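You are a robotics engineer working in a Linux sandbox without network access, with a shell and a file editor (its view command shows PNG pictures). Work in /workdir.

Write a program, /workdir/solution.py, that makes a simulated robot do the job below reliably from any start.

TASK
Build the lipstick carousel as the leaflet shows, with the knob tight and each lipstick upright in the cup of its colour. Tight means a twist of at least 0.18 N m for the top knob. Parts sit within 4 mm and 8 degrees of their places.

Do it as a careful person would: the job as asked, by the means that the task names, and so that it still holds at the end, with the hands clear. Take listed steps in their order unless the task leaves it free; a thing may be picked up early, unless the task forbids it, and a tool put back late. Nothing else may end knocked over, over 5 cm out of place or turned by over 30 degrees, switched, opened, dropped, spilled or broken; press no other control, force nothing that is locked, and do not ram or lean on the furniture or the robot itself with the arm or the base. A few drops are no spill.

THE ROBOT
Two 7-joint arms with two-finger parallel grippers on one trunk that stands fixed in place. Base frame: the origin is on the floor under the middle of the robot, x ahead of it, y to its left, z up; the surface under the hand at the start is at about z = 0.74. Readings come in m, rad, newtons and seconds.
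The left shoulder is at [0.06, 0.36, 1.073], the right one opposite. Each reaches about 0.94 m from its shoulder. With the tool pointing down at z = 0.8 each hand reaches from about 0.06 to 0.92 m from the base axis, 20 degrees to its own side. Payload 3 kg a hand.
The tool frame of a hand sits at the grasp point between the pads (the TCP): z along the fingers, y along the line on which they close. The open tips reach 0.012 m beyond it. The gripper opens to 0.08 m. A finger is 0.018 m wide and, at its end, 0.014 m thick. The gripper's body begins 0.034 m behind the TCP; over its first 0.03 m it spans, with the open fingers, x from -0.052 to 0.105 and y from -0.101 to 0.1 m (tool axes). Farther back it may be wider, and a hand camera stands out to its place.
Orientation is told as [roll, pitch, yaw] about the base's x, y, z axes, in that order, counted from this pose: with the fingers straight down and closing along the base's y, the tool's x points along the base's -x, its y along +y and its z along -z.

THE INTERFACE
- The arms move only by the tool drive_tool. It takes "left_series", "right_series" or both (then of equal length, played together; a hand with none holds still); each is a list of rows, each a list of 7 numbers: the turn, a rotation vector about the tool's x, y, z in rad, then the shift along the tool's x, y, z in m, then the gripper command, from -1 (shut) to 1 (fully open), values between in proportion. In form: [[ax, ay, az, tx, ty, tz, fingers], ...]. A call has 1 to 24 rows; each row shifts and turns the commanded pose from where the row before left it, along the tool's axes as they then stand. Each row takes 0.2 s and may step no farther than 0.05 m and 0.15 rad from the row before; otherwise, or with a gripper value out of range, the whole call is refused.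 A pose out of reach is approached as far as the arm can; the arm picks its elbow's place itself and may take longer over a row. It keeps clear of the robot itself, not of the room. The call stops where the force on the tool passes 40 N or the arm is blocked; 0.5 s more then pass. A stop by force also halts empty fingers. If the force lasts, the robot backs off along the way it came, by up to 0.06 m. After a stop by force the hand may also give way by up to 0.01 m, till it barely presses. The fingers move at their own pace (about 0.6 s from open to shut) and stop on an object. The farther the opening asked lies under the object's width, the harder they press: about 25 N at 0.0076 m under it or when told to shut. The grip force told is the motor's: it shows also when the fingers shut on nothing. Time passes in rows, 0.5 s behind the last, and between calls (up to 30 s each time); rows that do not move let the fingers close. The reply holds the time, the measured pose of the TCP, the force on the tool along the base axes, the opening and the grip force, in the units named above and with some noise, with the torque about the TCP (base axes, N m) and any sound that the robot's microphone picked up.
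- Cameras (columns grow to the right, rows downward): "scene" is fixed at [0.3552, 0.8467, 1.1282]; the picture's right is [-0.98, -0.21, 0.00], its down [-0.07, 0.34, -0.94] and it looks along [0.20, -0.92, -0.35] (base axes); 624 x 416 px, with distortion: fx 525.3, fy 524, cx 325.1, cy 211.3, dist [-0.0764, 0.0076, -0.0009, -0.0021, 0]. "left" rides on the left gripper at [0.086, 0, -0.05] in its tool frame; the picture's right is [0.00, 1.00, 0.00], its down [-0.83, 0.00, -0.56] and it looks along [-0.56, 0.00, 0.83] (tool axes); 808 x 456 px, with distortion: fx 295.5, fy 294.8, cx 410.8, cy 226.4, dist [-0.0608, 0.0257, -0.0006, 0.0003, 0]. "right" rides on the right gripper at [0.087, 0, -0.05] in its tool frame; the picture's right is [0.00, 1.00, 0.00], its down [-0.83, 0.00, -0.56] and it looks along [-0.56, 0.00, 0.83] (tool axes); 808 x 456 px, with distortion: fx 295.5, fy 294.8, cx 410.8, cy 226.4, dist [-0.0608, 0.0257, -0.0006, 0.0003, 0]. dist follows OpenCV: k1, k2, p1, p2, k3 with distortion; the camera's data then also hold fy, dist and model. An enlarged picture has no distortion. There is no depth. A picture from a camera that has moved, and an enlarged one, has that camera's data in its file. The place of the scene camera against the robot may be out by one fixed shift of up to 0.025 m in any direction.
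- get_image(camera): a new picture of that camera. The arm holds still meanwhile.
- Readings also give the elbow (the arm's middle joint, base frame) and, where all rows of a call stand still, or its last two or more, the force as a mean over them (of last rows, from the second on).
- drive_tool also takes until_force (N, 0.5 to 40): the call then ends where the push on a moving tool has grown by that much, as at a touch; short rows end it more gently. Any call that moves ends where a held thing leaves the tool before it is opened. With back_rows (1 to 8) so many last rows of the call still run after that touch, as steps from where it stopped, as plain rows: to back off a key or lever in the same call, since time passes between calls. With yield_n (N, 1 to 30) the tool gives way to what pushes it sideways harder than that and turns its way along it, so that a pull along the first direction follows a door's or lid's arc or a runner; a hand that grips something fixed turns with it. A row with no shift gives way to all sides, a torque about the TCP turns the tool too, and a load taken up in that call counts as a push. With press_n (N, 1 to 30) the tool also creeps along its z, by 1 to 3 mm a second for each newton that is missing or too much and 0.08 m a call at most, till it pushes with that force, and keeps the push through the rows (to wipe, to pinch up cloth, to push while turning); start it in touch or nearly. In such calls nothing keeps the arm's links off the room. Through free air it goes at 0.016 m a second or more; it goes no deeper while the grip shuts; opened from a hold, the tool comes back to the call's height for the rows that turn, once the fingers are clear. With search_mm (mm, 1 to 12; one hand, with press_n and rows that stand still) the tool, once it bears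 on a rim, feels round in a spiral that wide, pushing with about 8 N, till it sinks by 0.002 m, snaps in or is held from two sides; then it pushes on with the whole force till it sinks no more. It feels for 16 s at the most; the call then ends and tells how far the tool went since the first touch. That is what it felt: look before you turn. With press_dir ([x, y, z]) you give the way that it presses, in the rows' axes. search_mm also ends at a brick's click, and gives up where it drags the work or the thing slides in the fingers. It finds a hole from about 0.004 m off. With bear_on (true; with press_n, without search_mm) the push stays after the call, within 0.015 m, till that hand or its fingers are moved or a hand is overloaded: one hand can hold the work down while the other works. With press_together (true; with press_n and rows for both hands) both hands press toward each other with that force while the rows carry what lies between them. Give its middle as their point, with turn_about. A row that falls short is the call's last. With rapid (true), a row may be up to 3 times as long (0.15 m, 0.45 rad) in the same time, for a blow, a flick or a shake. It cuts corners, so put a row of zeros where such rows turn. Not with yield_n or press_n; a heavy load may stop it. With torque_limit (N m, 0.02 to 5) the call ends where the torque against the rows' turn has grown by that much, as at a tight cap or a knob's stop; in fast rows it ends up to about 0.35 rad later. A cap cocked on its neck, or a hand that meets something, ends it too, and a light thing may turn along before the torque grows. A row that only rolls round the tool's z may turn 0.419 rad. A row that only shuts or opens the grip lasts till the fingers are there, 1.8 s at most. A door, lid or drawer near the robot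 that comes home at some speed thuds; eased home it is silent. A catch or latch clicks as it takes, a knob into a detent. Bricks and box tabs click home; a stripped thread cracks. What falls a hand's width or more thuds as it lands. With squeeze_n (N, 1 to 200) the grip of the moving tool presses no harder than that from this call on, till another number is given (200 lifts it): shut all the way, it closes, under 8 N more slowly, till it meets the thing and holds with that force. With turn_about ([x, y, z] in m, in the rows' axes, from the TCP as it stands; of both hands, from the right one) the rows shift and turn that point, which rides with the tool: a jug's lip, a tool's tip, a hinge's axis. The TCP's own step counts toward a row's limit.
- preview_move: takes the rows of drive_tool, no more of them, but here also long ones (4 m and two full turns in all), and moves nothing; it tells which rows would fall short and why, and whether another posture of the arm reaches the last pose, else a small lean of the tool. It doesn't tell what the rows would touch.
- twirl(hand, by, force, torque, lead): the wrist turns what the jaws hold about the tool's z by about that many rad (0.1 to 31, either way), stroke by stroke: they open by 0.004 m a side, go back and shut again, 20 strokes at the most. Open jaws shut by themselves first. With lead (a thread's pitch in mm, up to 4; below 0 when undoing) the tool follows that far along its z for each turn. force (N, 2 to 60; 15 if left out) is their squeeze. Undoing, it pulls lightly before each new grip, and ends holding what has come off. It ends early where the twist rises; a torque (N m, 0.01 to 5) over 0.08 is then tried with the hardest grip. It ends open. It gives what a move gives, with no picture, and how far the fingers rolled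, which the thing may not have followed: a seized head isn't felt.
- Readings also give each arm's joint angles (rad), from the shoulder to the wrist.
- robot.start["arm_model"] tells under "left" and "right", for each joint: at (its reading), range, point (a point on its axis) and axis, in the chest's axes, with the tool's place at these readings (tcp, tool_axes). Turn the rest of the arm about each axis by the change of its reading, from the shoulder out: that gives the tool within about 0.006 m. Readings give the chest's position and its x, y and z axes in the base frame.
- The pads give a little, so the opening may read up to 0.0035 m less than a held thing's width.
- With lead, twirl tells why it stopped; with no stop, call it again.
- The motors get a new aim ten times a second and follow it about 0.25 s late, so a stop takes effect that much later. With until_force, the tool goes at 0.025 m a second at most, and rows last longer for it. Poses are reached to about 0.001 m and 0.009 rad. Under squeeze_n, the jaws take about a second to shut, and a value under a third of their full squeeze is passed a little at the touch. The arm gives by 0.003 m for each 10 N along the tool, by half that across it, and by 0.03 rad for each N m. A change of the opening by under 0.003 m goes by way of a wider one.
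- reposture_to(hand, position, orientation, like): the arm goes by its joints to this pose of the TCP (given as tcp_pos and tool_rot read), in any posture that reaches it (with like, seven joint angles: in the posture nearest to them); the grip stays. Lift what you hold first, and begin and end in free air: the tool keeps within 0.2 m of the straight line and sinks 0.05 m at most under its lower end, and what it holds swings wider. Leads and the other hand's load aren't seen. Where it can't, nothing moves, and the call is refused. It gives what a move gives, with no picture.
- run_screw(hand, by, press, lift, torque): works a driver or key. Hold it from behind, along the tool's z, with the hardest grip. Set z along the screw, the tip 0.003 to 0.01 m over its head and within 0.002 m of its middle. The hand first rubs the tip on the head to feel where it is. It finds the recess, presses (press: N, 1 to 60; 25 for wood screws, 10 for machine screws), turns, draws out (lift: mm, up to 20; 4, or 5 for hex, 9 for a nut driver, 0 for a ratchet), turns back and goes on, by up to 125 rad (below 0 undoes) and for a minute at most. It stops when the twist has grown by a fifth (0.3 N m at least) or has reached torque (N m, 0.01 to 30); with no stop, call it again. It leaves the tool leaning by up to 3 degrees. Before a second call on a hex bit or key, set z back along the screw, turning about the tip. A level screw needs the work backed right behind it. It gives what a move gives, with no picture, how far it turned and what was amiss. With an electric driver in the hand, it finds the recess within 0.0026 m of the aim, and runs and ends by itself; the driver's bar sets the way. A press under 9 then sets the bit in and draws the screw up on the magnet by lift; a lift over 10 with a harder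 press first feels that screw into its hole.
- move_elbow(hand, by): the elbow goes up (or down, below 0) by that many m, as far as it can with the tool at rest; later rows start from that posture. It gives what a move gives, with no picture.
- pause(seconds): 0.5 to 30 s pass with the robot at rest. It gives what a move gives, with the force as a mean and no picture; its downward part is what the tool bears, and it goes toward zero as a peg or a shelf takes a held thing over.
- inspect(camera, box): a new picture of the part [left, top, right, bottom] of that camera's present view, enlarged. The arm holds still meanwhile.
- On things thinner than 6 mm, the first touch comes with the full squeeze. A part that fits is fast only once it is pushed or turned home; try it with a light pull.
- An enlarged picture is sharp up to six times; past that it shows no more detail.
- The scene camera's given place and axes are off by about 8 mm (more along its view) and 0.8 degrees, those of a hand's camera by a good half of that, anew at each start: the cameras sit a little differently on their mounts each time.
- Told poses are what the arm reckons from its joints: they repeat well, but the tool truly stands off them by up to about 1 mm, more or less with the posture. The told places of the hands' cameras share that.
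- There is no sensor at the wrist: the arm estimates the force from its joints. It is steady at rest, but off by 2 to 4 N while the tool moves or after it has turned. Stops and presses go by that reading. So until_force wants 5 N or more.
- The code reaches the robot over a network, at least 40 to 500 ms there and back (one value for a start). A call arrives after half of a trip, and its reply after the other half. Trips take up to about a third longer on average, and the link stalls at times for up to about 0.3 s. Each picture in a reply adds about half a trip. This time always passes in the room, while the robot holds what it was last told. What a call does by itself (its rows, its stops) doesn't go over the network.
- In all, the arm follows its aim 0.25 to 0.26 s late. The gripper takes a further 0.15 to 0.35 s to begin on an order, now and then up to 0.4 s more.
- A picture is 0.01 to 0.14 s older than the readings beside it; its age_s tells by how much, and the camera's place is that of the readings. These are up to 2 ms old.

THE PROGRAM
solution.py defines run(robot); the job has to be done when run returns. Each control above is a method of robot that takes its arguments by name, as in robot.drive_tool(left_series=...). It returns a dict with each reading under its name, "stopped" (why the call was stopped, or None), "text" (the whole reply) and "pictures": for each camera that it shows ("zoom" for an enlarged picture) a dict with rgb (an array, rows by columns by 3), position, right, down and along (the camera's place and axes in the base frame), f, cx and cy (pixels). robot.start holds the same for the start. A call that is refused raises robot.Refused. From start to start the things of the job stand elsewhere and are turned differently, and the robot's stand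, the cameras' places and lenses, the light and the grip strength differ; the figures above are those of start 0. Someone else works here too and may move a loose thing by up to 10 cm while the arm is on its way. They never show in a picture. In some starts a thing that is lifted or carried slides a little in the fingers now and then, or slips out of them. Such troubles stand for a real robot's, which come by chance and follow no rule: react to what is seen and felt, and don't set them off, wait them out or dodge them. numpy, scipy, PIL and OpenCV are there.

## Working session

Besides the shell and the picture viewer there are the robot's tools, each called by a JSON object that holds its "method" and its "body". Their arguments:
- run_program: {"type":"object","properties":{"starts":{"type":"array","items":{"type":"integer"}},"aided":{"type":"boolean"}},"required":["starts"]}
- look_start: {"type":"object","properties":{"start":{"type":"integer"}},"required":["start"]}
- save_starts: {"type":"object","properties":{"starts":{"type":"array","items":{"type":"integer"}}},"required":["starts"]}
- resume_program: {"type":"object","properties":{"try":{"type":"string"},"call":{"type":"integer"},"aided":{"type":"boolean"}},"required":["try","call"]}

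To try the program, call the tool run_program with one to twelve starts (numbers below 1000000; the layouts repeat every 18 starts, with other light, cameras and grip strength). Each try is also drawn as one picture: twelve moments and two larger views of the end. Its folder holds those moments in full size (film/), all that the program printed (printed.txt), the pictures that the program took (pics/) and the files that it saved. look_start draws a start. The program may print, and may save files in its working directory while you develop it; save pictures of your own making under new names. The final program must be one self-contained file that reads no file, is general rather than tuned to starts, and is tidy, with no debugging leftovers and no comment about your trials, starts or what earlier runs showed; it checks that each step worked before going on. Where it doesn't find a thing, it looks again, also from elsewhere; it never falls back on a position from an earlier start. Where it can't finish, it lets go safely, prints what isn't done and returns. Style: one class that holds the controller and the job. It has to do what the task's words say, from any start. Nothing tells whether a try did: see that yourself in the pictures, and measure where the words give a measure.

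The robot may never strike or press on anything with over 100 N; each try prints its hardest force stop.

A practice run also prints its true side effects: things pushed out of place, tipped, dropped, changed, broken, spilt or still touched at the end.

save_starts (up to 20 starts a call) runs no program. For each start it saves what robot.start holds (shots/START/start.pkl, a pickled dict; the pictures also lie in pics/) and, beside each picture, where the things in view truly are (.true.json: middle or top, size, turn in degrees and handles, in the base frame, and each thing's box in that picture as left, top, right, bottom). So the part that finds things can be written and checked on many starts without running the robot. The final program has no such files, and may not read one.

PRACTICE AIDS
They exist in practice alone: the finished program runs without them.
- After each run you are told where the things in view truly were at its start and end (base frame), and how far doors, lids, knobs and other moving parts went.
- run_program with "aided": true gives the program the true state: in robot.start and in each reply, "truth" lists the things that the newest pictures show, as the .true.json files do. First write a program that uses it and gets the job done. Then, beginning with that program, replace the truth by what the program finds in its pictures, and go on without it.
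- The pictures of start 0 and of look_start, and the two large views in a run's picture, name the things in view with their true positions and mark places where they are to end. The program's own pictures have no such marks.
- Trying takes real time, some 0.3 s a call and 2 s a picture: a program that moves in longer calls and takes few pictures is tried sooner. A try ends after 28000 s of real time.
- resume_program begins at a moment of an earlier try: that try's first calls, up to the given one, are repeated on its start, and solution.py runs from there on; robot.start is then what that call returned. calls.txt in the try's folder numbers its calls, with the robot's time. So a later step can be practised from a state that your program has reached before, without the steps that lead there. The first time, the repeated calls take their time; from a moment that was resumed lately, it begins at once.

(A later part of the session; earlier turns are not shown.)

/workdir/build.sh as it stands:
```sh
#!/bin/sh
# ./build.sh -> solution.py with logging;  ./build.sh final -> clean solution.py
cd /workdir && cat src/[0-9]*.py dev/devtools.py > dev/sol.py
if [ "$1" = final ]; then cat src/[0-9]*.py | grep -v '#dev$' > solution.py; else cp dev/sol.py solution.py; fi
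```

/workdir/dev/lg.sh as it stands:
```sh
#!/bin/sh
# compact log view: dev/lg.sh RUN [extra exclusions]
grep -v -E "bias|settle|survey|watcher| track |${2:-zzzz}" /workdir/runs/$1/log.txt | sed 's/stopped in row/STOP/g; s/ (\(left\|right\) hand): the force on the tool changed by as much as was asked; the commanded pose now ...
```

```bash
cd /workdir && grep -B6 -A22 "held thing left" runs/026_start227/log.txt | grep -v -E "bias|settle|watcher" | cut -c1-220; for d in runs/0{1[89],2[0-8]}_*; do [ -f $d/log.txt ] && grep -h -E "SETBACK" $d/log.txt | sed 's/((.*//' | cut -d' ' -f3- | sort | uniq -c | sed "s|^|$(basename $d) |"; done
```

```text
420   pick pink lipstick [0.5413 -0.3699 0.7414]   0.83/0.94/0.84 0.80/0.97/0.84
422   lower [-0.3  0.6  0.1] None (-1.1 0.4 0.8)
423   held [ 0.6 -0.7 67.2] 0.018 29.8 (-1 0.3 0.7)
425     TEXT drive_tool 840 stopped in row 7 (right hand): the held thing left the tool; the commanded pose is now the measured one
426 SETBACK the pink lipstick does not sit in the fingers ((0.0797 [0.6011 0.4656 1.0290]) (0.0099 [0.5400 -0.3699 1.0083])) 841.5
432 carousel moved [-0.2  0.4  0.2]
432   track base [0.6025 0.0854 0.7404]   0.00/0.50/0.00 0.00/0.50/0.00 0.00/0.50/0.00
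432   track large turntable [0.6028 0.0853 0.7662] -139.4  0.84/0.95/0.32 0.85/0.95/0.33 0.82/0.87/0.33
432   track small turntable [0.6022 0.0855 0.8433] -45.7  0.75/0.86/0.55 0.72/0.85/0.58 0.74/0.83/0.63
432   seat [-0.5 -0.1 -3.8] [ 2.7  8.  -0. ]
432   seat pink lipstick [0.5719 0.1167 0.8435]   -0.00/0.34/0.59 0.24/0.40/0.58 0.09/0.31/0.59
434   elbow (0.042 -0.2312 1.372) (-0.852 -0.478 1.051 2.581 0.532 0.883 0.709)
435     TEXT move_elbow 858.6 right hand out of reach, approached as far as the arm can: row 1
435   elbow (0.0551 -0.3171 1.397) (-0.3 -0.279 0.497 2.604 0.173 0.791 0.977)
439 found pink lipstick [0.5408 -0.3693 0.7398]   0.75/0.96/0.84 0.72/0.95/0.85 0.74/0.94/0.84
439 == pink lipstick 864.3 right 0.8 0.0325 (0.3972 1.028) [  0.   0. -15.] 
442   pick pink lipstick [0.5402 -0.3701 0.7413]   0.88/0.95/0.82
018_start2       1 the bearing does not go into its place 
018_start2       1 the fingers do not get down beside the bearing 
018_start2       1 the small turntable does not sit in the fingers 
019_start42       1 the knob is not on the post 
019_start43       1 the orange lipstick does not go into its place 
019_start44       1 the carousel is not where it was 
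019_start46       1 the knob does not sit in the fingers 
019_start46       1 the knob is not on the post 
019_start46       1 the large turntable does not sit in the fingers 
019_start48       1 the carousel is not where it was 
019_start49       1 the fingers do not get down beside the washer 
019_start49       1 the knob is not where it was 
019_start49       1 the large turntable does not sit in the fingers 
019_start49       1 the washer does not sit in the fingers 
019_start50       1 the fingers do not get down beside the knob 
019_start51       1 the divider does not go into its place 
019_start51       1 the large turntable does not sit in the fingers 
023_start17       4 the bearing is not where it was 
023_start2       4 the bearing is not where it was 
023_start4       1 the sleeve is not where it was 
023_start42       1 the bearing is not where it was 
023_start44       4 the sleeve is not where it was 
023_start46       2 the divider does not go into its place 
023_start46       1 the divider is not where it was 
023_start5       1 the bearing is not where it was 
023_start5       4 the washer is not where it was 
024_start56       4 the carousel is not where it was 
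024_start56       2 the fingers do not get down beside the bearing 
024_start59       1 the fingers do not get down beside the knob 
024_start63       1 the bearing is not where it was 
024_start63       1 the washer does not sit in the fingers 
024_start66       1 the divider is not seen in the fingers 
024_start66       1 the knob is not between the fingers 
024_start69       1 the divider does not go into its place 
024_start69       1 the orange lipstick does not sit in the fingers 
024_start70       2 the knob is not between the fingers 
024_start71       1 the bearing does not sit in the fingers 
025_start199       1 the knob is not where it was 
025_start200       1 the fingers do not get down beside the bearing 
025_start204       2 the bearing does not sit in the fingers 
025_start205       1 the large turntable does not sit in the fingers 
025_start211       1 the fingers do not get down beside the washer 
025_start211       1 the washer does not sit in the fingers 
025_start211       1 the washer is not where it was 
025_start214       1 the small turntable does not sit in the fingers 
026_start216       1 the bearing is not where it was 
026_start218       4 the fingers do not get down beside the bearing 
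026_start221       4 the fingers do not get down beside the knob 
026_start227       1 the pink lipstick does not sit in the fingers 
026_start229       1 the bearing is not where it was 
026_start229       1 the fingers do not get down beside the washer 
026_start231       2 the left arm was stopped: it falls short of its pose 
026_start231       6 the right arm was stopped: it falls short of its pose 
026_start247       1 the fingers do not get down beside the washer 
028_start253       1 the bearing does not sit in the fingers 
028_start253       1 the large turntable does not go into its place 
028_start261       1 the bearing does not sit in the fingers 
028_start263       1 the divider does not go into its place 
028_start263       6 there is no way to grip the divider 
028_start265       1 the fingers do not get down beside the washer 
028_start267       6 there is no way to put the divider in its place 
```

```bash
cd /workdir && ls dev; ls runs/027_start231 runs/020_* runs/021_* runs/022_*; grep -l "lying\|lay" dev/*.py; sed -n 195,235p runs/028_start263/calls.txt | cut -c1-200
```

```text
c1.py
c2.py
c3.py
d1.py
d2.py
d3.py
d4.py
devtools.py
e.py
e1.py
ed.py
ends.py
fake.py
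kn.sh
lg.sh
lib0.py
lib1.py
m1.py
m2.py
m3.py
m4.py
mem.py
mont.py
mp.py
p1.py
p2.py
p3.py
p4.py
p5.py
p6.py
pv.py
res.py
s1.py
s2.py
s3.py
s4.py
s5.py
s6.py
sol.py
src_v1
src_v2
src_v3
src_v4
src_v5
src_v6
src_v7
st.py
survey_probe.py
t1.py
t2.py
t3.py
t4.py
t5.py
t6.py
truth.py
util.py
v1.py
v2.py
w1.py
w2.py
x1.py
runs/020_start48:
calls.txt
film
film.png
log.txt
pics
printed.txt
solution.py

runs/021_start51:
calls.txt
film
film.png
log.txt
pics
printed.txt
solution.py

runs/022_start51:
calls.txt
film
film.png
log.txt
pics
printed.txt
solution.py

runs/027_start231:
calls.txt
film
film.png
printed.txt
solution.py
dev/e.py
dev/fake.py
dev/p1.py
dev/sol.py
dev/t5.py
dev/t6.py
dev/v1.py
dev/v2.py
195 391.1 s drive_tool
196 392.6 s drive_tool
197 394.8 s drive_tool
198 397.3 s drive_tool
199 397.6 s get_image
200 400.5 s drive_tool
201 400.7 s get_image
202 403.6 s drive_tool
203 403.8 s get_image
204 410.2 s drive_tool
205 416.5 s drive_tool
206 416.8 s get_image
207 419.7 s drive_tool
208 419.9 s get_image
209 422.8 s drive_tool
210 423.0 s get_image
211 428.9 s drive_tool
212 432.9 s drive_tool
213 433.1 s inspect
214 435.4 s drive_tool
215 435.6 s inspect
216 437.4 s drive_tool
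217 438.9 s drive_tool
218 440.9 s drive_tool
219 442.9 s drive_tool
220 448.4 s drive_tool
221 449.6 s drive_tool
222 451.1 s drive_tool
223 454.1 s drive_tool
224 456.0 s drive_tool
225 458.1 s drive_tool
226 463.3 s drive_tool
227 463.6 s get_image
228 466.4 s drive_tool
229 466.7 s get_image
230 469.6 s drive_tool
231 469.8 s get_image
232 474.1 s drive_tool
233 474.3 s get_image
234 477.2 s drive_tool
235 477.5 s get_image
```

```bash
cd /workdir && cat dev/res.py; cat dev/t6.py; sh dev/lg.sh 021_start51 "elbow" | head -50;  sh dev/lg.sh 022_start51 "elbow" | head -70
```

```text
"python dev/res.py RUN CALL body.py -> solution.py that restores the job from the last snapshot <= CALL and runs body(job)"
import sys,subprocess
run,call,body=sys.argv[1:4]
subprocess.run('/workdir/build.sh')
open('/workdir/solution.py','a').write(f'''

class _Un(_pickle.Unpickler):
    def persistent_load(s,k): return MODELS[k[1]] if k[0]=='model' else gripper(k[1]) if k[0]=='gripper' else None
def run(robot):
    f=open('/workdir/runs/{run}/snaps.pkl','rb')
    while f.peek(1):
        item=_Un(f).load()
        if item[0]>{call}: break
        n,nm,truth,args=item
    job=CarouselBuilder.__new__(CarouselBuilder); vars(job).update(args[0])
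    job.robot=RECORD(robot); job.readings=robot.start; job.clutter=np.zeros((660,430),np.float32)
    _D.truth=truth; _D.n={call}
    body(job)
'''+open(body).read())
"replays tracks whose carrier is the base, with the top deck as carrier instead"
from util import *
import io
def one(run):
    out=[]
    for n,nm,job,(arm,views,carrier) in snaps(run,'track'):
        top=job.decks()[-1]
        if carrier is top: continue
        sol._D.log=io.StringIO(); res=''
        try: job.track(arm,views,top)
        except RuntimeError as e: res=f'FAIL {e}'
        new=[x for x in sol._D.log.getvalue().split('\n') if ' track '+top.name in x][0]
        old=[x for x in open(f'runs/{run}/log.txt') if x.startswith(f'{n}   track '+top.name)][-1]
        y=lambda s: float(s.split(']')[1].split()[0])
        d=np.degrees(wrapped(np.radians(y(new)-y(old)),top.shape.period))
        if abs(d)>1.5 or res: out.append(f'\n  {res} load={arm.load and arm.load.name} {new[:170]}\n       was {old[:170].strip()}')
    print(run,*out,flush=True)
from multiprocessing import Pool
Pool(2).map(one,sys.argv[1:],1)
0 every row is in reach (stopped text every row is in reach truth pictures)
0 0 0.9 -135:ok | -90:ok | -45:ok | 0:ok | 45:ok | 90:ok | 135:ok | 180:ok
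0 -0.1 0.8 -135:ok | -90:ok | -45:ok | 0:ok | 45:ok | 90:ok | 135:ok | 180:ok
0 -0.1 0.9 -135:ok | -90:0.100/-0.002/-0.05/s0.18 he shoulder) | -45:ok | 0:ok | 45:ok | 90:ok | 135:ok | 180:ok
0 -0.1 1 -135:ok | -90:ok | -45:ok | 0:ok | 45:ok | 90:ok | 135:ok | 180:ok
0 -0.2 0.8 -135:0.280/0.185/0.09/s0.20 robot's body | -90:0.220/0.118/0.03/s0.15 he shoulder) | -45:0.220/0.125/0.03/s0.15 he shoulder) | 0:0.220/0.110/0.03/s0.15 he shoulder) | 45:0.220/0.125/0.03/s0.15 he shoulder) | 90:0.220/0.
0 -0.2 0.95 -135:0.235/0.140/0.05/s0.17 robot's body | -90:0.235/0.133/0.05/s0.17 he shoulder) | -45:0.220/0.125/0.03/s0.16 he shoulder) | 0:0.235/0.125/0.05/s0.17 he shoulder) | 45:0.220/0.125/0.03/s0.16 he shoulder) | 90:0.235/0
0 -0.36 0.8 -135:0.340/0.245/0.20/s0.20 robot's body | -90:0.295/0.193/0.16/s0.16 he shoulder) | -45:0.295/0.200/0.16/s0.16 he shoulder) | 0:0.295/0.185/0.16/s0.16 he shoulder) | 45:0.295/0.200/0.16/s0.16 he shoulder) | 90:0.295/0
0 -0.36 1 -135:0.265/0.170/0.13/s0.18 he shoulder) | -90:0.265/0.163/0.13/s0.18 he shoulder) | -45:0.265/0.170/0.13/s0.18 he shoulder) | 0:0.280/0.170/0.14/s0.19 robot's body | 45:0.265/0.170/0.13/s0.18 robot's body | 90:0.265/0.1
0 0.1 0.9 -135:ok | -90:ok | -45:ok | 0:ok | 45:ok | 90:ok | 135:ok | 180:ok
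0 every row is in reach (stopped text every row is in reach truth pictures)
0 every row is in reach
0 0 0.9 -135:every row is in reach | -90:every row is in reach | -45:every row is in reach | 0:every row is in reach | 45:every row is in reach | 90:every row is in reach | 135:every row is in reach | 180:every row is in reach
0 every row is in reach
0 -0.1 0.8 -135:every row is in reach | -90:every row is in reach | -45:every row is in reach | 0:every row is in reach | 45:every row is in reach | 90:every row is in reach | 135:every row is in reach | 180:every row is in reach
0 every row is in reach
0 -0.1 0.9 -135:every row is in reach | -90:0.100/-0.002/-0.05/s0.18 he shoulder) | -45:every row is in reach | 0:every row is in reach | 45:every row is in reach | 90:every row is in reach | 135:every row is in reach | 180:every 
0 every row is in reach
0 -0.1 1 -135:every row is in reach | -90:every row is in reach | -45:every row is in reach | 0:every row is in reach | 45:every row is in reach | 90:every row is in reach | 135:every row is in reach | 180:every row is in reach
0 right hand would fall short: row 17, 18, 19, 20, 21, 22, 23 (row 17: joint 4 at its end (1 is at the shoulder); short by 0.004 m and 0.0 rad; another posture of the arm reaches the last pose)
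0 -0.14 0.85 -135:0.220/0.125/0.04/s0.18 he shoulder) | -90:0.190/0.088/0.01/s0.17 he shoulder) | -45:0.190/0.095/0.01/s0.17 he shoulder) | 0:0.190/0.080/0.01/s0.17 he shoulder) | 45:0.190/0.095/0.01/s0.17 he shoulder) | 90:0.190/
0 right hand would fall short: row 13, 14, 15, 16, 17, 18, 19, 20, 21, 22, 23 (row 13: the arm would meet the robot's body; short by 0.011 m and 0.0 rad; no clear posture reaches the last pose from here)
0 -0.49 0.8 -135:0.250/0.155/0.11/s0.16 robot's body | -90:0.250/0.148/0.11/s0.16 robot's body | -45:0.250/0.155/0.11/s0.16 robot's body | 0:0.250/0.140/0.11/s0.16 robot's body | 45:0.250/0.155/0.11/s0.16 robot's body | 90:0.250/0
0 right hand would fall short: row 15, 16, 17, 18, 19, 20, 21, 22, 23 (row 15: joint 2, 4 at its end (1 is at the shoulder); short by 0.005 m and 0.0 rad; no clear posture reaches the last pose from here; it does with the tool tur
0 -0.49 1 -135:0.220/0.125/0.08/s0.18 robot's body | -90:0.220/0.118/0.08/s0.18 he shoulder) | -45:0.220/0.125/0.08/s0.18 robot's body | 0:0.220/0.110/0.08/s0.18 he shoulder) | 45:0.220/0.125/0.08/s0.18 robot's body | 90:0.220/0.1
0 every row is in reach
0 0.1 0.9 -135:every row is in reach | -90:every row is in reach | -45:every row is in reach | 0:every row is in reach | 45:every row is in reach | 90:every row is in reach | 135:every row is in reach | 180:every row is in reach
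```

```bash
cd /workdir && cat dev/pv.py; python dev/pv.py 028_start263:206 028_start263:208 028_start263:210 028_start263:213 028_start263:215 028_start263:229; sh dev/lg.sh 028_start263 zzz | awk '$1>=210 && $1<=226'; grep -E "^(21[0-9]|22[0-5]) .*settle" runs/028_start263/log.txt
```

```text
"python pv.py RUN:CALL ... : montage of the pictures of these calls"
from util import *
ims=[]
for a in sys.argv[1:]:
    run,c=a.split(':')
    pics=[p for p in sorted(glob.glob(f'runs/{run}/pics/*.png'),key=lambda p:int(p.split('/')[-1].split('_')[0])) if '/000_' not in p]
    calls=[int(l.split()[0]) for l in open(f'runs/{run}/calls.txt') if l.split()[-1] in('inspect','get_image')]
    f=pics[calls.index(int(c))]; print(f)
    ims.append(np.clip(cv2.imread(f)[...,::-1]*1.3,0,255).astype(np.uint8))
mont(ims,'my/a.png',2,False,0.9)
runs/028_start263/pics/241_right.png
runs/028_start263/pics/243_right.png
runs/028_start263/pics/245_right.png
runs/028_start263/pics/248_zoom.png
runs/028_start263/pics/250_zoom.png
runs/028_start263/pics/266_right.png
210 found divider [0.6155 -0.2627 0.7461] 91.1 lean 90 0.58/0.85/0.68 0.41/0.72/0.68 0.55/0.89/0.68
210 == divider 422.8 right 7.9 0.076 (0.7065 0.9252) [50. 0. 1.1] (ASIDE [0.7350 -0.3750 0.7400] 1.49e-08)
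213 pick divider [0.6158 -0.2611 0.7458] 91.5 lean 90 0.69/0.90/0.70
215 pick divider [0.6156 -0.2607 0.7458] 91.3 lean 90 0.73/0.91/0.70 0.56/0.94/0.55
217 lower [0.3530 0.1876 0.7282] None (1.1 1.1 2.3)
218 held [10.2 -0.3 35. ] 0.0614 34.1 (0.9 0.2 1.3)
223 lower [-0.1 -0.2 2.7] None (-0.6 0.2 5.1)
214   settle [0.1 0.7 0.5] [-5.8  3.8  1.8]
216   settle [-0.1 -0.2  0.6] [ 4.   3.5 -5.7]
222   settle [-0.1  0.1  1.1] [ 0.  -2.6 -1.1]
```

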